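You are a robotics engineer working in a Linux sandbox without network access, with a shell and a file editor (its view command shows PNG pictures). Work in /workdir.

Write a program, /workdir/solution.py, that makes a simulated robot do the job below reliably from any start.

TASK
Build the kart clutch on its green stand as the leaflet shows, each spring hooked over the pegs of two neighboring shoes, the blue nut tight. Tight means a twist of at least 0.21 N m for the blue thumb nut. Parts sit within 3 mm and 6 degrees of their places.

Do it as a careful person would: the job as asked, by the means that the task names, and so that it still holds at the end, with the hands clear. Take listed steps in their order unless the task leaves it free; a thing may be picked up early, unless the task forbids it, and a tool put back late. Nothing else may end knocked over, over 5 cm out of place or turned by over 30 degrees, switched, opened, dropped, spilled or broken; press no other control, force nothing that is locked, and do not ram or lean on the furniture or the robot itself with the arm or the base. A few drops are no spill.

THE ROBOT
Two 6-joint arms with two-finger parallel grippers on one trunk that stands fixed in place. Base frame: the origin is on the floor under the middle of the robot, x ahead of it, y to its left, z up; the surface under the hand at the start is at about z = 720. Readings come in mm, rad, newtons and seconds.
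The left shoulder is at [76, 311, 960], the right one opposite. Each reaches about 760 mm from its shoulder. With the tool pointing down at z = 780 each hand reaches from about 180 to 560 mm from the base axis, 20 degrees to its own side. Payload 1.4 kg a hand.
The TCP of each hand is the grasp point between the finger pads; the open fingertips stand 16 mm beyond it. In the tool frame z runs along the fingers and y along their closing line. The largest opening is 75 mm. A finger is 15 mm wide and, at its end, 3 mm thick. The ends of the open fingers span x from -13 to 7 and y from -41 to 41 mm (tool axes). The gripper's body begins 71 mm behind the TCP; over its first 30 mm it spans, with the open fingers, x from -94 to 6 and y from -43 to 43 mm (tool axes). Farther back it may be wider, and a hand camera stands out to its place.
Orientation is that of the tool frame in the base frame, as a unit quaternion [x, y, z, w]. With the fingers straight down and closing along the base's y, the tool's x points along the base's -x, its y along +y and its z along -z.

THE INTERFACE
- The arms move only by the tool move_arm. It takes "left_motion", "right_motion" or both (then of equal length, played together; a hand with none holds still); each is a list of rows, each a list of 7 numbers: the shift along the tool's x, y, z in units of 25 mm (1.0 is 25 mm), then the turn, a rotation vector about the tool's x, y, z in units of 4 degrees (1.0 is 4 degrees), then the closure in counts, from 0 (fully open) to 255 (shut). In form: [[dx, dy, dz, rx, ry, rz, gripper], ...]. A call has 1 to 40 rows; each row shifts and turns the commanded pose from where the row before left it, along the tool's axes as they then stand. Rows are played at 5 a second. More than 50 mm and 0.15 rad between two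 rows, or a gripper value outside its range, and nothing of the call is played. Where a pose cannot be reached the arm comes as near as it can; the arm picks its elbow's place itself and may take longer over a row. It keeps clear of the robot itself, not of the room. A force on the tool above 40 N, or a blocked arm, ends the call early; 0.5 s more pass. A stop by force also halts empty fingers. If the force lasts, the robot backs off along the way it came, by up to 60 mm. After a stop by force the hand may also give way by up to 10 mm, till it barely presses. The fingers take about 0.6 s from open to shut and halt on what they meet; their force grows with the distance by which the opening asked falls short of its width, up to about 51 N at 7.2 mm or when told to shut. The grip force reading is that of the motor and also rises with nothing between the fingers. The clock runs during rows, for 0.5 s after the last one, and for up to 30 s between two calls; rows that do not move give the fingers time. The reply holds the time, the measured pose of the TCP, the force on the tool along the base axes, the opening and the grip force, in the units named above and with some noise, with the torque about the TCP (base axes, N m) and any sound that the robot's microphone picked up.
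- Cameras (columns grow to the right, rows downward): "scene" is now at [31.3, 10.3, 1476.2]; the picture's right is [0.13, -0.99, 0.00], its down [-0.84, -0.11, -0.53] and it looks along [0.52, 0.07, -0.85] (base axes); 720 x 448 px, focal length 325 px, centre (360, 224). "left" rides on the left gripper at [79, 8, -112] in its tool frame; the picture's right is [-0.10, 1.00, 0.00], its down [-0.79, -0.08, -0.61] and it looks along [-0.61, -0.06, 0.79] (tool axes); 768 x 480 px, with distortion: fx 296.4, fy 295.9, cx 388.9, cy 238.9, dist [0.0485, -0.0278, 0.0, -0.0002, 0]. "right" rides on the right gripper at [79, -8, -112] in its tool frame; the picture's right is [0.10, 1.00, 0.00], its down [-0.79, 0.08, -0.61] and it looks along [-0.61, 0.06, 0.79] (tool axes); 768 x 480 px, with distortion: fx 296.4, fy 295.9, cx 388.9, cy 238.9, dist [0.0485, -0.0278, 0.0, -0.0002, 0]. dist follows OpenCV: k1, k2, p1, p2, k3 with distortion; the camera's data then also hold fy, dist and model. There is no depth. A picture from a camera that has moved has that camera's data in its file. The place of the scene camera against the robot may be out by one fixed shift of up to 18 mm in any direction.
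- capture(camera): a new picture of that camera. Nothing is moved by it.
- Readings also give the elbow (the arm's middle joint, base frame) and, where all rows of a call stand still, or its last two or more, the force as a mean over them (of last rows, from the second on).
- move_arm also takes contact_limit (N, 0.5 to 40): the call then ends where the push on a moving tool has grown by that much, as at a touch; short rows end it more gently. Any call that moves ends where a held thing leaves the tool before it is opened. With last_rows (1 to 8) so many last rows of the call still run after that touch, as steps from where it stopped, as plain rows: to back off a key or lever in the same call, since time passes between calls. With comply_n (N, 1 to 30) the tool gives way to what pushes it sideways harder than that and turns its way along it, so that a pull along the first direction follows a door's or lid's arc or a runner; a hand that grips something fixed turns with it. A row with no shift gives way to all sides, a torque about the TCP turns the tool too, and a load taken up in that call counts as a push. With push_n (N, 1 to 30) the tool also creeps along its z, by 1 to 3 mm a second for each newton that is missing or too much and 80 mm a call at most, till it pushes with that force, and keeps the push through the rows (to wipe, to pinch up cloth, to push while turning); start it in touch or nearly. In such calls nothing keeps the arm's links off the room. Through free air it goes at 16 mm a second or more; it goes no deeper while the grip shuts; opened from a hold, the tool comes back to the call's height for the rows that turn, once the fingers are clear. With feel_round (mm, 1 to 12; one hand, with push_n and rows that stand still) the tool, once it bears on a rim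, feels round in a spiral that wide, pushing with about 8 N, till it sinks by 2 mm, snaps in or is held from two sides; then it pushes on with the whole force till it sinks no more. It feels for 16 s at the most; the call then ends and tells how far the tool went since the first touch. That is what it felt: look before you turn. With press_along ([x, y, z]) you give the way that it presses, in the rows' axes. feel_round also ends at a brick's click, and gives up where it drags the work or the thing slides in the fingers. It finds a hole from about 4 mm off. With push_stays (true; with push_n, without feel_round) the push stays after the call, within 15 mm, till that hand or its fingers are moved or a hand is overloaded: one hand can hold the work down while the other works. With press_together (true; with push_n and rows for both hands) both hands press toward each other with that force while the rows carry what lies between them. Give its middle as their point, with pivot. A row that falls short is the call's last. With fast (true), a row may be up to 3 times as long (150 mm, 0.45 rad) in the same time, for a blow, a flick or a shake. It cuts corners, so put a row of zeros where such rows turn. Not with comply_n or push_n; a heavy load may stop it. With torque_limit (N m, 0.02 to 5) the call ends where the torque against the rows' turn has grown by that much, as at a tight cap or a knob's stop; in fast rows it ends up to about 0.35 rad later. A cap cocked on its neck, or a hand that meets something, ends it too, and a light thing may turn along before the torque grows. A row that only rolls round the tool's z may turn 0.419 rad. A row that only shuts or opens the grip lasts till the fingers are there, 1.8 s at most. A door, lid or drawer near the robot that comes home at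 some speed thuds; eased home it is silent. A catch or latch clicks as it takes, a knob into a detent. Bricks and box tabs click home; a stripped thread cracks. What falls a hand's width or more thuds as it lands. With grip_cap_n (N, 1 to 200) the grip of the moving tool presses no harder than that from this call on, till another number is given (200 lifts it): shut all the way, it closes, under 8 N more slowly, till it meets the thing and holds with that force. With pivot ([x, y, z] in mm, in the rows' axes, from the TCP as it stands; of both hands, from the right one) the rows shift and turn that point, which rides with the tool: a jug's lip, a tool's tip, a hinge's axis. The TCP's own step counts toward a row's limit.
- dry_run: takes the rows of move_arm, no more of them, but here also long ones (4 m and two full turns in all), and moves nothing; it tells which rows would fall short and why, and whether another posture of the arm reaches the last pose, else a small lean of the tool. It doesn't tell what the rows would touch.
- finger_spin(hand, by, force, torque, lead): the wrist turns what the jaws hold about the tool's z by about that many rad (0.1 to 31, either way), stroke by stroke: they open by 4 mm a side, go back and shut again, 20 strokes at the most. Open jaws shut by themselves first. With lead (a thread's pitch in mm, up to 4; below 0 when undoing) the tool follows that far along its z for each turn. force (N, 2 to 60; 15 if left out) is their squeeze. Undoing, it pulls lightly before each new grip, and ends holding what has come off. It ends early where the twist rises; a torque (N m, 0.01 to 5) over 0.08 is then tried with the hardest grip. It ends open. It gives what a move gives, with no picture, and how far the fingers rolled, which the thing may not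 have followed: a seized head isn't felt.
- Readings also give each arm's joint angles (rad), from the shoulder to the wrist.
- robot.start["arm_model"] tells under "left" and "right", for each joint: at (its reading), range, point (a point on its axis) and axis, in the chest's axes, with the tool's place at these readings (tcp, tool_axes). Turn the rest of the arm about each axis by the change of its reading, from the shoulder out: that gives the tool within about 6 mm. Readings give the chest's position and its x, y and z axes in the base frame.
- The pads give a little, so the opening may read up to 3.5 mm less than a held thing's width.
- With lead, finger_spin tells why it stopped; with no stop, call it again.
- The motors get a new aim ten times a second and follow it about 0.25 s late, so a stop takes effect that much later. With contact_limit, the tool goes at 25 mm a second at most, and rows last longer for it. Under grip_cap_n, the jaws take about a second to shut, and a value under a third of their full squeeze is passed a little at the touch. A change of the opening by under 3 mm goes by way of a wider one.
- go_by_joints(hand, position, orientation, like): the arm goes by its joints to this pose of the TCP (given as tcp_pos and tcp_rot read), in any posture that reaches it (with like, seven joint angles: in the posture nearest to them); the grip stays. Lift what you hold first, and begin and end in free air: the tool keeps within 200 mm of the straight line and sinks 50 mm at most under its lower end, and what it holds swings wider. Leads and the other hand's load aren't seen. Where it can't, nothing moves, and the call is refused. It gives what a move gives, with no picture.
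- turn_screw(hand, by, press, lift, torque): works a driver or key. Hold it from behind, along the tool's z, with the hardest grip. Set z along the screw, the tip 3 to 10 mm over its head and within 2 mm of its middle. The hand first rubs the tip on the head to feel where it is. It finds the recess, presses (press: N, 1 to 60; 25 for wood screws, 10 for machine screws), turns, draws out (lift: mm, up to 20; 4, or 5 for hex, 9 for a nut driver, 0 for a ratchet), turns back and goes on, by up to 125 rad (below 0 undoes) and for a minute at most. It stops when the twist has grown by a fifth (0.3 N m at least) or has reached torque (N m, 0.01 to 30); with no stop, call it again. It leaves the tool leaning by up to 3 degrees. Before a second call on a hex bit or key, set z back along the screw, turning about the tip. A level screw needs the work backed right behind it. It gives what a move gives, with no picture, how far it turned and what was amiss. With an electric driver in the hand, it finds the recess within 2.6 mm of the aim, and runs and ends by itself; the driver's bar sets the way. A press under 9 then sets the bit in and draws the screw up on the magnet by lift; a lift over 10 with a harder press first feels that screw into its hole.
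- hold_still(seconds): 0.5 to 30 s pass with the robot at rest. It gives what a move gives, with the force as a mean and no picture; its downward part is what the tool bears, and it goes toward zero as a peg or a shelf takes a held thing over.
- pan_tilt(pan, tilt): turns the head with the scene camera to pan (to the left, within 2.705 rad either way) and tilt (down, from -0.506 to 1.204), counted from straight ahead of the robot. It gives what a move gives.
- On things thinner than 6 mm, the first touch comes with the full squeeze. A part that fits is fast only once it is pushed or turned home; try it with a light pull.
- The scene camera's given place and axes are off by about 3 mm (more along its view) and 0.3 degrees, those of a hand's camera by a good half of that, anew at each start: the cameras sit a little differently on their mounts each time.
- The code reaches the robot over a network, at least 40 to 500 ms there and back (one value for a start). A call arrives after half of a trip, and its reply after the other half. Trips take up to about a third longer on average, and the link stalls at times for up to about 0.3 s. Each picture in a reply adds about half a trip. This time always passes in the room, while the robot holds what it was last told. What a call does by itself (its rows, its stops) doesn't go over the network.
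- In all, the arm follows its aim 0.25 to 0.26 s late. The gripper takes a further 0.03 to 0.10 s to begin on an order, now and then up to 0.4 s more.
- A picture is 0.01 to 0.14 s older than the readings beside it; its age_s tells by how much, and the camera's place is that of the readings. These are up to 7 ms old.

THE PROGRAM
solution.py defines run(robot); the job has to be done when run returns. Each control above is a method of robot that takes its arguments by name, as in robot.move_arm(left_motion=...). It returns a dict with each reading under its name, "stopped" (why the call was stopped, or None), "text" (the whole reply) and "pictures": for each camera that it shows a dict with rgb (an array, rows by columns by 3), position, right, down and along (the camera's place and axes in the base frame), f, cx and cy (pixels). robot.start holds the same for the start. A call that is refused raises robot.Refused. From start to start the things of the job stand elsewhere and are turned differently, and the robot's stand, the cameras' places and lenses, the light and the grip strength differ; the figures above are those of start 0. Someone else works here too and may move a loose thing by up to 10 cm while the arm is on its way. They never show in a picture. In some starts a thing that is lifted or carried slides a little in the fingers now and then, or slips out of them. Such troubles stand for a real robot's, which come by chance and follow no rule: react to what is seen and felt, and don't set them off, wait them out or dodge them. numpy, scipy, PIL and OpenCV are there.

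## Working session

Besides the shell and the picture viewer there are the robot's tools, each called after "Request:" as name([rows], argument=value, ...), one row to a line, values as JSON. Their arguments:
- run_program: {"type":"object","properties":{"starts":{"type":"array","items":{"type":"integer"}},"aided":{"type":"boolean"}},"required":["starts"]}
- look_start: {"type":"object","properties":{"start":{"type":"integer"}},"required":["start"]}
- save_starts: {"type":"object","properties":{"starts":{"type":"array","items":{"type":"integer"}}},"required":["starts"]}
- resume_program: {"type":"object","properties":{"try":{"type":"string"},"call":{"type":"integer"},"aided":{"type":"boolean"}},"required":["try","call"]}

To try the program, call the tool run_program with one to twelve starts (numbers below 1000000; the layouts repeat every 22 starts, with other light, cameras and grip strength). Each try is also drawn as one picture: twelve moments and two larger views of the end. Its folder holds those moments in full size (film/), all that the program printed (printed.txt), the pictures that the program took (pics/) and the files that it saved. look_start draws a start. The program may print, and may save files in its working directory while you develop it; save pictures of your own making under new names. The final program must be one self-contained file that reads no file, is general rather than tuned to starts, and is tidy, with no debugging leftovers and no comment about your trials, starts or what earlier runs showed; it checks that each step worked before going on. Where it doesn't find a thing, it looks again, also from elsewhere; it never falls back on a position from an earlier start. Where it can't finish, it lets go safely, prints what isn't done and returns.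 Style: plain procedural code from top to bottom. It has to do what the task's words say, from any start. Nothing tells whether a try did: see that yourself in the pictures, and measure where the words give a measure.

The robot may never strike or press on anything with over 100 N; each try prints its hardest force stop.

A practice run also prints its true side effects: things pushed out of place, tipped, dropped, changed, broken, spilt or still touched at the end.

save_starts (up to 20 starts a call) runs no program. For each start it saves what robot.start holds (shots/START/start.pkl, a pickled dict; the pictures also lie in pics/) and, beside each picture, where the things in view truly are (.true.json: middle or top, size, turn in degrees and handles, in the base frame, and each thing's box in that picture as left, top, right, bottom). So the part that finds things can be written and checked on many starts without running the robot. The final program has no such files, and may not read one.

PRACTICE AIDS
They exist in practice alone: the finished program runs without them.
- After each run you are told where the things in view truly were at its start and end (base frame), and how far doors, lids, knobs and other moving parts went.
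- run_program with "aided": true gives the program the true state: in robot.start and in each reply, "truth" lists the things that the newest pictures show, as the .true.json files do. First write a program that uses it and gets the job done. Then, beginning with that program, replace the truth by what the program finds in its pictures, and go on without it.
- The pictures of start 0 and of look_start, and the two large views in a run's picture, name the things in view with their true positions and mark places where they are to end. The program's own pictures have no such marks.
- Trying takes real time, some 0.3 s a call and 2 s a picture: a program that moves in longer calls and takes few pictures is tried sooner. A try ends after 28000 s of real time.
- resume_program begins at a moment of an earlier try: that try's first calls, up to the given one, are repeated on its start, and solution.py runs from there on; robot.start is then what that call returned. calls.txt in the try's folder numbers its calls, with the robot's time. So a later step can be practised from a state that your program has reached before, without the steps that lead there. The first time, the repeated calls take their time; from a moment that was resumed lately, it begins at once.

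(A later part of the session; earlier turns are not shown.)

Request:
run_program(starts=[1,2,11,14], aided=true)

```text
start 1: the program ran to its end; ended at 657 s after 301 calls; force stops 0; side effects: none; picture: runs/014_start1/film.png
truly, at the start (base frame, mm): black spacer middle [481.0, 612.0, 724.0], turned 101.0 degrees; drive plate middle [563.0, 324.0, 729.0], turned 25.0 degrees; clutch shoe middle [518.0, -308.0, 732.0], turned 53.0 degrees; brass weight middle [361.0, 86.0, 732.0], turned 114.0 degrees; red spring middle [435.0, -167.0, 735.0], turned -97.0 degrees; clutch shoe middle [320.0, -154.0, 732.0], turned 0.0 degrees; brass weight middle [390.0, -186.0, 725.0], turned 82.0 degrees; red spring middle [484.0, -173.0, 735.0], turned -97.0 degrees; clutch shoe middle [414.0, 1.0, 732.0], turned -7.0 degrees; brass weight middle [601.0, -232.0, 736.0], turned -168.0 degrees; red spring middle [534.0, -179.0, 735.0], turned -97.0 degrees; clutch shoe middle [521.0, -1.0, 732.0], turned -84.0 degrees; brass weight middle [695.0, -248.0, 732.0], turned -94.0 degrees; red spring middle [583.0, -185.0, 735.0], turned -97.0 degrees; bronze bush middle [282.0, 535.0, 740.0], turned -161.0 degrees; gold grease guard middle [498.0, 461.0, 725.0], turned 81.0 degrees
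truly, at the end (base frame, mm): drive plate middle [460.0, 150.0, 767.0], turned -91.0 degrees; clutch shoe middle [518.0, -308.0, 732.0], turned 53.0 degrees; clutch shoe middle [303.0, -132.0, 732.0], turned 128.0 degrees; brass weight middle [390.0, -186.0, 725.0], turned 82.0 degrees; red spring middle [484.0, -173.0, 735.0], turned -97.0 degrees; clutch shoe middle [459.0, 117.0, 775.0], turned -90.0 degrees; red spring middle [534.0, -179.0, 735.0], turned -97.0 degrees; clutch shoe middle [521.0, -1.0, 732.0], turned -84.0 degrees; red spring middle [583.0, -185.0, 735.0], turned -97.0 degrees; bronze bush middle [282.0, 535.0, 740.0], turned -161.0 degrees; gold grease guard middle [498.0, 461.0, 725.0], turned 81.0 degrees; clutch drum middle [618.0, 135.0, 745.0], turned 132.0 degrees; thrust washer middle [503.0, -224.0, 733.0], turned -97.0 degrees; blue thumb nut middle [423.0, 340.0, 728.0], turned 27.0 degrees; parts board middle [509.0, -176.0, 727.0], turned -97.0 degrees
Traceback (most recent call last):
  File "solution.py", line 1645, in run
    try: real_run(robot)
         ~~~~~~~~^^^^^^^
  File "solution.py", line 1550, in run
    advance(this)
    ~~~~~~~^^^^^^
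  File "solution.py", line 1531, in advance
    pick(plan, seats)
    ~~~~^^^^^^^^^^^^^
  File "solution.py", line 1383, in pick
    raise Setback("the fingers missed the %s" % part.kind)
<run_path>.Setback: the fingers missed the shoe

start 2: the program ran to its end; ended at 758 s after 375 calls; force stops 0; side effects: cl shoe2 is still touched; cl shoe2 does not stay where it was left; picture: runs/014_start2/film.png
truly, at the start (base frame, mm): black spacer middle [353.0, 403.0, 724.0], turned 67.0 degrees; drive plate middle [322.0, 27.0, 729.0], turned 35.0 degrees; clutch shoe middle [550.0, -88.0, 732.0], turned -153.0 degrees; brass weight middle [563.0, -283.0, 736.0], turned -44.0 degrees; red spring middle [408.0, -232.0, 735.0], turned -89.0 degrees; clutch shoe middle [441.0, -101.0, 732.0], turned -15.0 degrees; red spring middle [458.0, -232.0, 735.0], turned -89.0 degrees; clutch shoe middle [435.0, -6.0, 732.0], turned 160.0 degrees; brass weight middle [634.0, -371.0, 732.0], turned -180.0 degrees; red spring middle [508.0, -231.0, 735.0], turned -89.0 degrees; clutch shoe middle [311.0, -139.0, 732.0], turned 170.0 degrees; red spring middle [558.0, -231.0, 735.0], turned -89.0 degrees; bronze bush middle [453.0, 478.0, 740.0], turned -125.0 degrees; gold grease guard middle [389.0, 266.0, 725.0], turned 138.0 degrees; clutch drum middle [609.0, 55.0, 745.0], turned 28.0 degrees; thrust washer middle [483.0, -279.0, 733.0], turned -89.0 degrees
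truly, at the end (base frame, mm): drive plate middle [460.0, 100.0, 767.0], turned -86.0 degrees; clutch shoe middle [550.0, -88.0, 732.0], turned -153.0 degrees; brass weight middle [563.0, -283.0, 736.0], turned -44.0 degrees; red spring middle [408.0, -232.0, 735.0], turned -89.0 degrees; clutch shoe middle [441.0, -101.0, 732.0], turned -15.0 degrees; brass weight middle [647.0, -94.0, 732.0], turned -25.0 degrees; red spring middle [458.0, -232.0, 735.0], turned -89.0 degrees; clutch shoe middle [428.0, 102.0, 792.0], turned 177.0 degrees; brass weight middle [634.0, -371.0, 732.0], turned -180.0 degrees; red spring middle [508.0, -231.0, 735.0], turned -89.0 degrees; clutch shoe middle [311.0, -139.0, 732.0], turned 170.0 degrees; brass weight middle [623.0, -278.0, 732.0], turned 138.0 degrees; red spring middle [558.0, -231.0, 735.0], turned -89.0 degrees; gold grease guard middle [389.0, 266.0, 725.0], turned 138.0 degrees; clutch drum middle [609.0, 55.0, 745.0], turned 28.0 degrees; thrust washer middle [483.0, -279.0, 733.0], turned -89.0 degrees
Traceback (most recent call last):
  File "solution.py", line 1645, in run
    try: real_run(robot)
         ~~~~~~~~^^^^^^^
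  File "solution.py", line 1550, in run
    advance(this)
    ~~~~~~~^^^^^^
  File "solution.py", line 1525, in advance
    return deliver(hand, seats)
  File "solution.py", line 1513, in deliver
    mount(hand, plan)
    ~~~~~^^^^^^^^^^^^
  File "solution.py", line 1489, in mount
    raise Setback("the %s does not go on" % this.kind)
<run_path>.Setback: the shoe does not go on

start 11: the program ran to its end; ended at 538 s after 246 calls; force stops 0; side effects: cl hub is still touched; cl hub does not stay where it was left; picture: runs/014_start11/film.png
truly, at the start (base frame, mm): black spacer middle [658.0, 224.0, 724.0], turned -175.0 degrees; drive plate middle [290.0, 125.0, 729.0], turned -69.0 degrees; clutch shoe middle [409.0, 182.0, 732.0], turned 86.0 degrees; brass weight middle [693.0, -251.0, 732.0], turned 77.0 degrees; red spring middle [428.0, -255.0, 735.0], turned -74.0 degrees; clutch shoe middle [243.0, -215.0, 732.0], turned 85.0 degrees; brass weight middle [444.0, -49.0, 732.0], turned 141.0 degrees; red spring middle [476.0, -240.0, 735.0], turned -74.0 degrees; clutch shoe middle [596.0, -94.0, 732.0], turned 67.0 degrees; brass weight middle [698.0, -330.0, 732.0], turned 120.0 degrees; red spring middle [524.0, -226.0, 735.0], turned -74.0 degrees; clutch shoe middle [328.0, -32.0, 732.0], turned -50.0 degrees; brass weight middle [264.0, -33.0, 732.0], turned 147.0 degrees; red spring middle [572.0, -212.0, 735.0], turned -74.0 degrees; bronze bush middle [379.0, 276.0, 740.0], turned 135.0 degrees; gold grease guard middle [518.0, 323.0, 725.0], turned -86.0 degrees
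truly, at the end (base frame, mm): black spacer middle [460.0, 50.0, 754.0], turned 156.0 degrees; drive plate middle [464.0, 49.0, 826.0], turned -89.0 degrees; clutch shoe middle [409.0, 182.0, 732.0], turned 86.0 degrees; brass weight middle [693.0, -251.0, 732.0], turned 77.0 degrees; red spring middle [428.0, -255.0, 735.0], turned -74.0 degrees; clutch shoe middle [243.0, -215.0, 732.0], turned 85.0 degrees; red spring middle [476.0, -240.0, 735.0], turned -74.0 degrees; clutch shoe middle [596.0, -94.0, 732.0], turned 67.0 degrees; brass weight middle [698.0, -330.0, 732.0], turned 120.0 degrees; red spring middle [524.0, -226.0, 735.0], turned -74.0 degrees; clutch shoe middle [328.0, -32.0, 732.0], turned -50.0 degrees; brass weight middle [264.0, -33.0, 732.0], turned 147.0 degrees; red spring middle [572.0, -212.0, 735.0], turned -74.0 degrees; bronze bush middle [379.0, 276.0, 740.0], turned 135.0 degrees; clutch drum middle [647.0, 37.0, 745.0], turned 2.0 degrees; thrust washer middle [513.0, -279.0, 733.0], turned -74.0 degrees
Traceback (most recent call last):
  File "solution.py", line 1645, in run
    try: real_run(robot)
         ~~~~~~~~^^^^^^^
  File "solution.py", line 1550, in run
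    advance(this)
    ~~~~~~~^^^^^^
  File "solution.py", line 1525, in advance
    return deliver(hand, seats)
  File "solution.py", line 1513, in deliver
    mount(hand, plan)
    ~~~~~^^^^^^^^^^^^
  File "solution.py", line 1489, in mount
    raise Setback("the %s does not go on" % this.kind)
<run_path>.Setback: the plate does not go on

start 14: the program ran to its end; ended at 1226 s after 545 calls; force stops 0; side effects: none; picture: runs/014_start14/film.png
truly, at the start (base frame, mm): black spacer middle [476.0, 109.0, 724.0], turned 142.0 degrees; drive plate middle [330.0, 251.0, 729.0], turned -66.0 degrees; clutch shoe middle [349.0, -195.0, 732.0], turned 153.0 degrees; brass weight middle [569.0, -286.0, 732.0], turned 112.0 degrees; red spring middle [325.0, -385.0, 735.0], turned -85.0 degrees; clutch shoe middle [542.0, -227.0, 732.0], turned 21.0 degrees; brass weight middle [628.0, -107.0, 732.0], turned 22.0 degrees; red spring middle [374.0, -381.0, 735.0], turned -85.0 degrees; clutch shoe middle [585.0, 72.0, 732.0], turned 43.0 degrees; brass weight middle [528.0, -156.0, 732.0], turned 18.0 degrees; red spring middle [424.0, -377.0, 735.0], turned -85.0 degrees; clutch shoe middle [761.0, -312.0, 732.0], turned -24.0 degrees; brass weight middle [405.0, -245.0, 732.0], turned -31.0 degrees; red spring middle [474.0, -372.0, 735.0], turned -85.0 degrees; bronze bush middle [329.0, 42.0, 740.0], turned 177.0 degrees; gold grease guard middle [585.0, 364.0, 725.0], turned 138.0 degrees
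truly, at the end (base frame, mm): drive plate middle [460.0, 0.0, 767.0], turned -94.0 degrees; clutch shoe middle [427.0, 2.0, 775.0], turned 174.0 degrees; clutch shoe middle [494.0, -2.0, 775.0], turned -5.0 degrees; brass weight middle [628.0, -107.0, 732.0], turned 22.0 degrees; clutch shoe middle [463.0, 33.0, 775.0], turned 86.0 degrees; brass weight middle [528.0, -156.0, 732.0], turned 18.0 degrees; clutch shoe middle [458.0, -33.0, 775.0], turned -94.0 degrees; brass weight middle [431.0, -11.0, 775.0], turned -77.0 degrees; bronze bush middle [329.0, 42.0, 740.0], turned 177.0 degrees; gold grease guard middle [585.0, 364.0, 725.0], turned 138.0 degrees; clutch drum middle [538.0, 202.0, 745.0], turned -3.0 degrees; blue thumb nut middle [401.0, 409.0, 728.0], turned -35.0 degrees; parts board middle [399.0, -379.0, 727.0], turned -85.0 degrees; leaflet middle [877.0, -10.0, 853.0], turned -84.0 degrees
Traceback (most recent call last):
  File "solution.py", line 1645, in run
    try: real_run(robot)
         ~~~~~~~~^^^^^^^
  File "solution.py", line 1550, in run
    advance(this)
    ~~~~~~~^^^^^^
  File "solution.py", line 1531, in advance
    pick(plan, seats)
    ~~~~^^^^^^^^^^^^^
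  File "solution.py", line 1363, in pick
    raise Setback("the %s is not where it was" % part.kind)
<run_path>.Setback: the weight is not where it was
```

```bash
cd /workdir && grep -v "held\|adjust\|  stand" runs/014_start14/log.txt | cut -c1-190
```

```text
  51 mount left [-0.13  0.99 -1.2 ] 0.9700084044815954
  94 mount right [-0.03 -3.09 -4.73] 0.9685566978711299
  94 calibrated {'left': np.int64(9), 'right': np.int64(9)}
  94 head [  0.45   2.72 -10.43] 1.7419392394250537 [2.2, 0.3, 0.5, 0.7, 0.9, 2.1]
 143 flat stand [1.15 1.3  1.19 1.17] -178.4153819798256
 143 # 46 spacer
 143 pick spacer [465.52 120.62 719.79] left w 29.6 tilt 12 way 330 cost 0.5
 156   down [-0.86 -0.1   0.23]
 158   grip 28.6 29.6 55.8 [ 0.24 -0.27  0.07]
 161 # 57 spacer
 161 mount spacer 0 cost 0.3 psi -28
 172   peck [0. 0.] [1.45 0.68 6.  ] [ -0.36   1.15 -13.4 ]
 176   slid [-0.62  1.27  0.55] 1
 180 # 68 plate
 190 flat plate [1.75 1.29 1.29 1.35] -64.92799929982813
 190 pick plate [315.37 260.77 720.87] left w 27.2 tilt 12 way 45 cost 0.4
 200   down [ 0.83 -0.41 -0.11]
 202   grip 26.8 27.2 55.5 [ 0.89  0.45 -0.27]
 204 # 83 plate
 204 mount plate 0 cost 0.2 psi -43
 221 PROBE plate [0. 0.] [-1.15  0.68  3.85] [ -1.18   1.79 -10.4 ] scrub [ -1.18   1.79 -10.4 ]
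 227 PROBE plate [-0.44  0.41] [-2.19  2.03  1.72] [ -1.83   1.82 -14.07] push [ -1.83   1.82 -14.07]
 234 PROBE plate [ 0.07 -0.85] [-0.24 -0.45  7.12] [-1.63  1.29 -9.23] scrub [-1.63  1.29 -9.23]
 243 PROBE plate [0.63 0.82] [0.04 0.63 4.62] [ 0.11  0.36 -0.14] push [-0.14  0.56 -2.52]
 251 PROBE plate [-1.18 -0.21] [-0.31 -0.41  2.43] [-1.13  0.62 -8.63] scrub [-1.13  0.62 -8.63]
 260 PROBE plate [ 1.13 -0.72] [ 1.56 -1.92  8.65] [ 1.29 -1.91 -1.62] push [ 1.11 -1.7  -3.24]
 267 PROBE plate [-0.38  1.42] [0.18 0.12 5.2 ] [-0.6   1.54 -8.9 ] scrub [-0.6   1.54 -8.9 ]
 274 PROBE plate [-0.73 -1.41] [-1.11 -0.18  4.89] [ -1.31   0.11 -11.55] push [ -1.31   0.11 -11.55]
 289 PROBE plate [1.59 0.58] [ 1.7  -1.21  6.22] [ 0.97 -1.59 -1.59] scrub [ 1.24 -1.81 -2.46]
 298 PROBE plate [-1.66  0.69] [-0.85  0.19  3.19] [-0.42  0.4  -4.36] push [-1.16  0.03 -5.01]
 313 PROBE plate [ 0.8  -1.72] [ 0.29 -0.7   5.15] [ 1.62 -1.96 -4.35] scrub [-0.79 -2.23 -5.23]
 322 PROBE plate [0.59 1.9 ] [0.61 0.32 6.85] [ 0.45  0.69 -4.31] push [-0.46  1.77 -7.2 ]
 337 PROBE plate [-1.8  -1.04] [-0.82 -0.45  5.84] [-2.15  0.73 -4.2 ] scrub [-1.42 -1.65 -5.25]
 346 PROBE plate [ 2.11 -0.46] [ 0.8  -2.12  6.35] [ 1.84 -1.1  -4.49] push [ 1.7  -1.55 -5.81]
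 370 FEEL plate (2.5, 0) [ 1.39 -0.91  0.39] [ 1.   -0.85 -6.39] 18.30000000000001 None ["left joints allow a turn about the tool's z of: [2.094, -2.094]", 'the left tool went since the firs
 372  up [ -3.21   1.67 -24.54] [ -0.5   39.38  27.69 -34.06   2.32   4.44]
 376  up [-1.59  0.44 -3.65]
 402 FEEL plate (0, -2.5) [-0.11 -4.47 -0.18] [-1.18 -4.92 -6.16] 19.30000000000001 None ["left joints allow a turn about the tool's z of: [2.094, -2.094]", 'the left tool went since the fir
 404  up [ -1.68  -4.96 -17.86] [  4.39  24.54  29.15 -47.81  -7.59   7.92]
 408  up [ 5.39 -8.03  1.62]
 417   peck [0. 0.] [ 6.27 -7.87 13.68] [ 5.12 -7.47 10.54]
 426   peck [-0.26  0.24] [ 3.28 -5.72 14.62] [ 3.13 -5.21 11.86]
 431   peck [ 0.04 -0.49] [-0.86 -2.14  4.01] [ 1.16 -3.69  0.06]
 439   peck [0.37 0.48] [ 3.22 -4.57 14.66] [ 2.78 -4.46 11.47]
 446   peck [-0.69 -0.12] [ 0.13 -1.58  4.85] [-0.32 -2.15 -0.05]
 453   peck [ 0.66 -0.42] [-4.17  0.47  1.96] [-3.87  0.55  0.92]
 460   peck [-0.22  0.83] [ 1.46 -3.64  7.74] [ 0.87 -2.46 -0.58]
 467   peck [-0.43 -0.82] [-0.92 -0.5   2.76] [-0.41 -1.85 -0.21]
 473   peck [0.93 0.34] [-1.2  -1.45  4.15] [-0.35 -2.25 -0.22]
 479   peck [-0.97  0.4 ] [-1.47 -0.01  1.  ] [-1.33  0.08 -9.51]
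 483   slid [-1.51  0.4   0.68] 0
 487 # 203 shoe
 487 pick shoe [ 342.78 -184.21  720.55] right w 30.4 tilt 12 way 180 cost 1.0
 506   down [ 2.43 -0.79 -0.95]
 508   grip 30.6 30.4 55.9 [ 1.8  -0.81 -1.78]
 510 # 215 shoe
 510 mount shoe 3 cost 0.5 psi -0
 536 PROBE shoe [0. 0.] [ 0.48 -0.14  5.78] [ 0.03 -1.04 -0.05] scrub [3.64 1.23 1.42]
 545 PROBE shoe [-0.44  0.41] [-0.26 -0.37  4.46] [ 0.46  0.72 -0.34] push [ 0.61  0.7  -1.23]
 560 PROBE shoe [ 0.07 -0.85] [1.59 0.61 9.  ] [-0.14 -0.16 -0.27] scrub [3.78 0.01 0.7 ]
 569 PROBE shoe [0.63 0.82] [ 1.36 -1.47  4.94] [ 0.43 -1.1  -0.03] push [ 0.21 -1.15 -1.22]
 584 PROBE shoe [-1.18 -0.21] [-0.19 -3.85  4.26] [-0.55 -2.88 -0.01] scrub [4.56 1.83 1.69]
 593 PROBE shoe [ 1.13 -0.72] [ 0.7  -1.3   3.54] [ 1.18  0.08 -0.2 ] push [ 1.   -0.41 -1.36]
 608 PROBE shoe [-0.38  1.42] [1.74 0.91 4.93] [ 1.1   0.15 -0.07] scrub [3.67 2.81 0.58]
 617 PROBE shoe [-0.73 -1.41] [-1.42 -1.05  3.48] [-0.01 -0.65  0.44] push [-0.58 -0.49 -0.6 ]
 632 PROBE shoe [1.59 0.58] [2.28 1.2  6.39] [0.79 0.54 0.14] scrub [4.53 2.86 0.85]
 642 PROBE shoe [-1.66  0.69] [-2.12 -1.99  5.91] [-1.71 -1.3   0.48] push [-2.27 -1.02 -0.69]
 656 PROBE shoe [ 0.8  -1.72] [-3.13 -3.03  2.04] [-1.56 -2.21  0.03] scrub [ 0.26 -1.05 -6.61]
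 666 PROBE shoe [0.59 1.9 ] [2.66 2.89 6.57] [3.06 2.68 0.28] push [ 2.71  2.78 -0.8 ]
 672 PROBE shoe [-1.8  -1.04] [-1.37 -1.3   4.56] [ -1.24  -0.32 -10.38] scrub [ -1.24  -0.32 -10.38]
 682 PROBE shoe [ 2.11 -0.46] [1.53 0.14 7.23] [ 1.66  0.79 -0.48] push [ 1.34  0.38 -1.51]
 705 FEEL shoe (2.5, 0) [2.35 0.4  1.18] [ 2.58  0.8  -1.8 ] 18.100000000000023 None ["right joints allow a turn about the tool's z of: [1.222, -2.967]", 'the right tool went since the first
 707  up [ -6.08  -4.26 -18.55] [  0.65   6.06  61.81 -51.98   2.18  -0.38]
 711  up [ -1.91  -0.27 -14.98]
 734 FEEL shoe (0, -2.5) [-1.63  1.52 -0.96] [-0.92  2.14 -2.75] 17.200000000000045 None ["right joints allow a turn about the tool's z of: [1.222, -2.967]", 'the right tool went since the f
 736  up [ -4.03  -1.63 -26.1 ] [  0.86  23.73  64.66 -76.19  -0.13   2.74]
 741  up [ -9.84  -6.27 -13.47]
 748   peck [0. 0.] [-2.79 -0.58  3.45] [-2.8  -0.99 -1.66]
 756   peck [-0.26  0.24] [-1.98 -0.45  2.13] [-2.15 -0.58 -0.36]
 762   peck [ 0.04 -0.49] [-5.65 -3.35  2.24] [-5.38 -3.58  0.62]
 768   peck [0.37 0.48] [-1.56 -0.49  2.15] [-1.   -0.13  0.24]
 775   peck [-0.69 -0.12] [0.41 0.84 3.01] [ -1.    -0.12 -10.75]
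 776   slid [-0.85  0.15  1.95] 0
 781 # 329 shoe
 781 pick shoe [ 541.22 -212.99  720.35] right w 30.4 tilt 24 way 0 cost 4.0
 793   down [-1.55 -0.13 -0.9 ]
 794   grip 30.6 30.4 56.3 [-1.47  0.63 -1.18]
 797 # 340 shoe
 797 mount shoe 1 cost 3.4 psi -1
 810   peck [0. 0.] [-3.2  -1.53  1.26] [  0.05  -0.56 -12.63]
 812   slid [0.45 0.12 0.05] 0
 817 # 351 shoe
 817 pick shoe [576.61  89.   720.43] left w 2.7 tilt 24 way 300 cost 7.4
 839   down [-2.32  2.06 -1.6 ]
 841   grip 2.7 2.7 55.6 [-1.63  2.01 -1.49]
 844 # 363 shoe
 844 relay shoe inf
 853   set down [ 0.19 -0.37 -0.22]
 856 # 368 shoe
 856 pick shoe [390.3  309.76 720.  ] left w 30.4 tilt 0 way 180 cost 0.7
 868   down [ 2.05 -1.12 -0.65]
 870   grip 30.4 30.4 56.1 [ 2.16 -0.52 -0.94]
 872 # 379 shoe
 872 mount shoe 2 cost 0.5 psi -90
 887   peck [0. 0.] [ 1.21 -1.79  7.58] [-0.4  -0.66 -2.51]
 895   peck [-0.26  0.24] [ 0.59 -0.19  8.4 ] [ 0.51  0.92 -0.17]
 901   peck [ 0.04 -0.49] [-3.55  3.37  2.7 ] [-3.06  3.44  0.3 ]
 908   peck [0.37 0.48] [-0.6   1.72  2.9 ] [ -1.33   2.28 -10.95]
 909   slid [-1.7   2.72  1.41] 0
 914 # 400 shoe
 914 pick shoe [ 762.69 -295.14  720.12] right w 2.7 tilt 57 way 15 cost 8.1
 935   down [3.09 0.25 2.19]
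 937   grip 2.4 2.7 56.0 [4.01 0.52 2.61]
 939 # 412 shoe
 939 relay shoe inf
 949   set down [4.65 0.36 3.65]
 952 # 417 shoe
 952 pick shoe [ 320.07 -154.86  720.  ] right w 30.4 tilt -12 way 0 cost 2.0
 963   down [ 2.02 -0.67 -0.59]
 965   grip 30.6 30.4 55.5 [ 1.23 -0.65 -0.92]
 967 # 428 shoe
 967 mount shoe 0 cost 1.6 psi -90
 985   peck [0. 0.] [-1.14  0.11  4.31] [ -0.83   0.15 -11.98]
 986   slid [-1.07  0.35  0.41] 0
 991 # 439 weight
 991 pick weight [ 402.56 -234.86  719.92] right w 8.8 tilt 12 way 15 cost 1.8
1007   down [0.29 1.4  1.72]
1008   grip 7.5 8.8 55.9 [0.01 1.26 1.56]
1011 # 450 weight
1011 mount weight 3 cost 1.6 psi -32
1038 PROBE weight [0. 0.] [-0.54 -2.99  4.86] [-1.   -2.31 -0.83] scrub [  1.86   1.04 -12.32]
1047 PROBE weight [-0.44  0.41] [ 1.31 -0.24  4.64] [-0.57 -0.64 -1.34] push [-0.91 -1.02 -3.04]
1061 PROBE weight [ 0.07 -0.85] [-1.95 -1.92  2.36] [-2.02 -1.41 -1.01] scrub [  3.05  -0.73 -12.51]
1068 PROBE weight [0.63 0.82] [1.38 0.92 6.31] [  1.36   1.31 -11.88] push [  1.36   1.31 -11.88]
1084 PROBE weight [-1.18 -0.21] [-2.7  -2.17  0.37] [-2.59 -1.83 -1.91] scrub [  1.66  -0.4  -13.09]
1090 PROBE weight [ 1.13 -0.72] [ 1.97 -0.6   5.12] [  0.7   -0.8  -14.56] push [  0.7   -0.8  -14.56]
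1097 PROBE weight [-0.38  1.42] [1.29 0.5  6.45] [  0.57   0.59 -12.46] scrub [  0.57   0.59 -12.46]
1104 PROBE weight [-0.73 -1.41] [-0.78 -1.59  4.12] [ 0.51 -0.13 -9.96] push [ 0.51 -0.13 -9.96]
1111 PROBE weight [1.59 0.58] [1.27 0.62 4.7 ] [  1.65   0.19 -11.65] scrub [  1.65   0.19 -11.65]
1122 PROBE weight [-1.66  0.69] [-3.96  2.08  4.2 ] [-4.34  1.19 -1.01] push [-4.93  0.95 -2.83]
1136 PROBE weight [ 0.8  -1.72] [ 0.97 -0.77  5.58] [ 1.22 -0.42 -0.77] scrub [ 2.08  1.48 -0.26]
1146 PROBE weight [0.59 1.9 ] [2.31 0.6  5.09] [ 2.14  0.98 -0.53] push [ 1.26  0.51 -1.87]
1160 PROBE weight [-1.8  -1.04] [-0.9  -1.07  5.47] [-1.05 -1.6  -0.93] scrub [-0.36 -0.49 -0.21]
1169 PROBE weight [ 2.11 -0.46] [ 1.76 -0.99  2.16] [ 2.21  0.25 -0.3 ] push [ 0.98 -0.12 -1.96]
1176   peck [0. 0.] [-3.99  2.35  4.01] [-3.44  1.6  -0.58]
1184   peck [-0.26  0.24] [0.11 0.61 3.53] [-0.15 -0.48 -1.99]
1191   peck [ 0.04 -0.49] [-2.54 -2.36  0.83] [-2.22 -1.99 -2.44]
1198   peck [0.37 0.48] [ 1.18 -0.2   6.15] [ 0.24 -0.01 -1.89]
1205   peck [-0.69 -0.12] [ 2.18 -0.64  3.88] [ 2.45  0.07 -1.76]
1212   peck [ 0.66 -0.42] [ 1.06 -0.17  3.48] [  0.63   0.3  -12.52]
1213   slid [0.58 0.1  3.47] 3
1218 # 543 weight
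1218 pick weight [ 523.19 -142.96  719.87] right w 8.8 tilt 12 way 15 cost 4.2
1225 Traceback (most recent call last):
  File "solution.py", line 1645, in run
    try: real_run(robot)
         ~~~~~~~~^^^^^^^
  File "solution.py", line 1550, in run
    advance(this)
    ~~~~~~~^^^^^^
  File "solution.py", line 1531, in advance
    pick(plan, seats)
    ~~~~^^^^^^^^^^^^^
  File "solution.py", line 1363, in pick
    raise Setback("the %s is not where it was" % part.kind)
<run_path>.Setback: the weight is not where it was

1225 end, cpu 96
```

```bash
cd /workdir && sed -n '/# .* plate/,$p' runs/014_start11/log.txt | cut -c1-190 | head -75
```

```text
 167 # 68 plate
 177 flat plate [1.29 1.33 1.34 1.77] 20.60484464942977
 177 pick plate [290.58 122.93 721.25] left w 27.2 tilt 12 way 15 cost 0.5
 186   down [ 0.85 -0.01 -0.46]
 188   grip 27.1 27.2 52.0 [ 2.43 -1.11 -0.49]
 190   held 0.59 [-1.76 -0.64  0.06] [-0.13  0.17  0.08] opening 27.1
 190 # 83 plate
 190 mount plate 0 cost 0.3 psi -74
 195   stand 0.79 [461.79  48.23 719.66] [-0.13 -1.16 -2.15] [-0.3  -0.37 -0.02]
 195   held 0.59 [-0.06 -0.02  0.08] [-0.14  0.06 -0.04] opening 27.1
 197   stand 0.79 [462.    48.37 720.52] [-0.15  0.21  0.86] [-0.3  -0.38 -0.14]
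 197   held 0.59 [ 0.02 -0.01 -0.04] [-0.05 -0.01 -0.09] opening 27.1
 211 PROBE plate [0. 0.] [ 1.01 -0.89  7.24] [ 1.53 -1.22 -1.08] scrub [ 0.63 -3.16 -1.28]
 220 PROBE plate [-0.44  0.41] [ 0.49 -0.68  6.5 ] [ 0.17 -0.82 -1.19] push [-0.36 -0.93 -2.96]
 234 PROBE plate [ 0.07 -0.85] [ 0.82 -1.76  5.88] [-0.9  -0.81 -1.2 ] scrub [ 0.47 -2.79 -1.25]
 242 PROBE plate [0.63 0.82] [-1.56  0.44  2.29] [ 0.55 -0.17 -1.07] push [-0.34 -0.06 -3.19]
 246   stand 0.76 [461.82  47.62 720.5 ] [ 0.72 -0.26 -0.02] [-0.23 -0.41 -0.06]
 246   held 0.59 [-0.01 -0.   -0.01] [-0.03  0.08 -0.12] opening 27.1
 256 PROBE plate [-1.18 -0.21] [ 1.79 -1.15  6.73] [ 0.85 -0.92 -1.06] scrub [-0.42 -2.37 -1.46]
 264 PROBE plate [ 1.13 -0.72] [ 1.11 -1.4   7.28] [ 1.39 -1.94 -1.07] push [ 0.9  -1.67 -2.88]
 278 PROBE plate [-0.38  1.42] [-0.68  0.57  5.64] [-0.07 -0.04 -1.01] scrub [-2.75 -0.36 -8.52]
 286 PROBE plate [-0.73 -1.41] [-0.25 -2.59  6.95] [-0.31 -2.26 -0.93] push [-1.   -2.05 -3.04]
 300 PROBE plate [1.59 0.58] [ 1.61 -0.96  6.91] [ 1.14 -0.75 -1.13] scrub [ 0.47 -3.24 -1.65]
 303   stand 0.78 [462.13  48.13 720.22] [-0.49  0.33 -0.28] [-0.25 -0.39 -0.02]
 303   held 0.58 [-0.05 -0.05  0.03] [-0.02  0.22 -0.23] opening 27.1
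 309 PROBE plate [-1.66  0.69] [-0.46 -1.01  5.09] [-0.8  -0.77 -0.57] push [-1.04 -0.34 -1.27]
 322 PROBE plate [ 0.8  -1.72] [ 0.84 -1.48  5.78] [ 1.3  -1.81 -0.45] scrub [ 0.46 -2.73 -0.99]
 331 PROBE plate [0.59 1.9 ] [0.35 0.8  5.83] [ 0.4   0.44 -0.87] push [-0.3   1.17 -2.78]
 344 PROBE plate [-1.8  -1.04] [-1.12 -0.64  6.28] [-0.91 -0.65 -0.89] scrub [-0.32 -3.19 -0.89]
 353 PROBE plate [ 2.11 -0.46] [ 1.18 -0.86  4.18] [ 1.38 -0.97 -0.74] push [ 0.61 -1.05 -2.69]
 376 FEEL plate (2.5, 0) [ 2.3  -0.84  1.7 ] [ 2.07 -0.27 -2.49] 17.80000000000001 None ["left joints allow a turn about the tool's z of: [1.222, -2.793]", 'the left tool went since the firs
 377  up [  3.03  -0.58 -20.57] [ -0.71  16.28  51.42 -77.39  -0.37  -5.55]
 381  up [  3.65   0.82 -12.51]
 381   stand 0.78 [463.39  48.8  722.24] [-0.57  1.24  2.02] [-0.23 -0.3   0.2 ]
 381   held 0.60 [ 0.06  0.02 -0.07] [ 0.01  0.08 -0.11] opening 27.1
 404 FEEL plate (0, -2.5) [ 2.22 -0.12 -2.31] [ 1.79 -1.27 -4.57] 18.100000000000023 None ["left joints allow a turn about the tool's z of: [1.396, -2.793]", 'the left tool went since the fi
 406  up [  1.4   -2.74 -19.94] [ -2.7   12.39  55.68 -78.75 -12.29  -8.44]
 410  up [  2.13  -1.69 -14.15]
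 410   stand 0.77 [464.36  48.77 722.39] [0.04 0.98 0.16] [-0.24 -0.3  -0.  ]
 410   held 0.59 [-0.02 -0.02  0.03] [-0.01  0.03 -0.14] opening 27.1
 413   stand 0.78 [463.49  48.47 720.04] [ 0.17 -1.04 -2.36] [-0.07 -0.42  0.01]
 413   held 0.60 [ 0.04  0.01 -0.08] [ 0.01  0.08 -0.03] opening 27.1
 416   peck [0. 0.] [ 3.69 -2.11 -0.62] [ 2.02 -1.6  -0.56]
 416   stand 0.76 [463.99  47.48 720.7 ] [1.02 0.52 0.66] [-0.1  -0.39 -0.17]
 416   held 0.59 [-0.06 -0.03  0.11] [ 0.02  0.04 -0.02] opening 27.1
 421   peck [-0.26  0.24] [ 1.51 -0.51 -0.29] [ 1.55 -0.33 -1.01]
 426   peck [ 0.04 -0.49] [1.78 0.09 3.44] [ 1.38 -0.46 -1.45]
 431   peck [0.37 0.48] [ 1.66 -0.19  1.26] [ 1.48 -0.31 -1.5 ]
 431   stand 0.76 [463.14  47.37 719.68] [ 0.1  -0.84 -1.01] [-0.11 -0.38  0.05]
 431   held 0.59 [ 0.03  0.02 -0.08] [ 0.05  0.06 -0.05] opening 27.1
 437   peck [-0.69 -0.12] [2.37 0.02 2.78] [ 2.22 -0.27 -0.39]
 444   peck [ 0.66 -0.42] [2.08 0.09 7.6 ] [ 2.25 -0.23 -0.32]
 450   peck [-0.22  0.83] [ 1.91 -0.6   7.68] [ 2.53  0.11 -0.19]
 450   stand 0.77 [463.54  48.32 719.72] [-0.91  0.34  0.04] [-0.05 -0.36  0.1 ]
 450   held 0.59 [-0.07 -0.03  0.09] [-0.    0.11 -0.02] opening 27.1
 456   peck [-0.43 -0.82] [ 2.13 -0.53  7.17] [ 1.93 -0.85  0.06]
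 462   peck [0.93 0.34] [ 1.78 -0.91  6.  ] [ 1.9  -0.69 -0.28]
 468   peck [-0.97  0.4 ] [ 1.94 -0.39  2.94] [ 2.3   0.11 -0.71]
 468   stand 0.76 [463.61  48.23 719.82] [0.11 0.09 0.1 ] [-0.06 -0.33 -0.05]
 468   held 0.58 [ 0.   -0.01 -0.03] [-0.02  0.01 -0.05] opening 27.1
 475   peck [ 0.47 -1.  ] [ 1.95 -0.01  6.91] [ 2.07 -0.15 -0.02]
 482   peck [0.35 1.11] [ 1.73 -0.2   8.82] [ 2.16 -0.29 -0.24]
 488   peck [-1.05 -0.61] [ 1.93 -0.11  7.9 ] [ 1.82 -0.36 -0.09]
 488   stand 0.77 [463.01  47.9  719.7 ] [ 0.33 -0.6  -0.12] [-0.07 -0.32 -0.09]
 488   held 0.59 [ 0.02  0.01 -0.02] [-0.02  0.03 -0.01] opening 27.1
 495   peck [ 1.23 -0.27] [2.27 0.02 4.1 ] [ 2.29 -0.11 -0.04]
 502   peck [-0.75  1.07] [ 9.43 -4.56 14.7 ] [ 9.47 -4.67 13.3 ]
 509   peck [-0.17 -1.34] [ 9.75 -4.29 14.97] [ 9.88 -4.59 14.08]
 509   stand 0.72 [462.06  48.38 719.27] [-0.35 -0.54 -0.42] [-0.46 -0.2   0.04]
 509   held 0.60 [0.06 0.02 0.05] [ 0.05 -0.24 -0.04] opening 27.1
 516   peck [1.07 0.9 ] [ 5.92 -2.28 14.63] [ 5.85 -2.12 12.76]
 523   peck [-1.44  0.06] [ 4.55 -1.   14.43] [ 3.9  -1.35 12.7 ]
 528   peck [ 1.05 -1.05] [0.65 0.43 2.06] [ 2.52 -0.18 -0.15]
 528   stand 0.77 [462.27  47.9  719.37] [ 0.35 -0.13  0.09] [-0.13 -0.32 -0.03]
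 528   held 0.59 [ 0.01 -0.01 -0.1 ] [-0.04  0.25  0.  ] opening 27.1
```

```bash
cd /workdir && ls && wc -l src/*.py && cat mk.sh && ls runs | tail -30
```

```text
__pycache__
ba0.py
ba1.py
ba2.py
ba3.py
ba4.py
crop.py
dev.py
dims.py
dims2.py
g
kin0.py
meas.py
mk.sh
pics
plot.py
runs
shots
solution.py
src
start0
t1.py
t10.py
t11.py
t12.py
t13.py
t14.py
t15.py
t16.py
t17.py
t18.py
t19.py
t2.py
t20.py
t21.py
t22.py
t3.py
t30.py
t31.py
t32.py
t33.py
t34.py
t35.py
t36.py
t37.py
t38.py
t39.py
t4.py
t40.py
t41.py
t42.py
t5.py
t6.py
t7.py
t8.py
t9.py
tl.py
v
  301 src/act.py
  203 src/cal.py
   64 src/dbg.py
   22 src/e1.py
   20 src/e2.py
   14 src/e3.py
   30 src/e4.py
   88 src/find.py
   32 src/hand.py
  125 src/kin.py
  129 src/know.py
  192 src/mot.py
  204 src/plan.py
  164 src/see.py
   94 src/shape.py
   40 src/x1.py
   32 src/x2.py
   45 src/x3.py
   57 src/x4.py
   33 src/x_common.py
 1889 total
#!/usr/bin/env python3
# mk.sh [final] [stop=kind] [resume=run:call] [extra=file]
import sys,pickle,py_compile
opt=dict((a.split('=')+[''])[:2] for a in sys.argv[1:])
parts=[open(f'/workdir/src/{n}.py').read().strip('\n') for n in 'kin cal shape hand see find mot know plan act job'.split() if __import__('os').path.exists(f'/workdir/src/{n}.py')]
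if 'extra' in opt: parts.append(open(f"/workdir/src/{opt['extra']}.py").read())
s='\n\n\n'.join(parts)+'\n'
if 'final' in opt:
    out=[]
    for l in s.split('\n'):
        if l.endswith('#D'): continue
        out.append(l[4:-len('  #U')] if l.endswith('  #U') else l)
    s='\n'.join(out)
else:
    s+='\n\n'+open('/workdir/src/dbg.py').read()+f"STOP_AT={opt.get('stop')!r}\n"
    if 'resume' in opt:
        r,c=opt['resume'].split(':');cks=pickle.load(open(f'/workdir/runs/{r}/dev.pkl','rb'))[0]
        s+='RESUME=%r\n'%[k for k in cks if pickle.loads(k)[0]==int(c)]
open('/workdir/solution.py','w').write(s);py_compile.compile('/workdir/solution.py',doraise=True)
002_start1
003_start0
004_start0
005_start0
005_start3
006_start1
006_start11
006_start14
006_start17
006_start2
006_start5
007_start2
008_start2
008_start5
009_start2
009_start5
010_start2
011_start11
011_start2
011_start5
012_start2
013_start2
014_start1
014_start11
014_start14
014_start2
```

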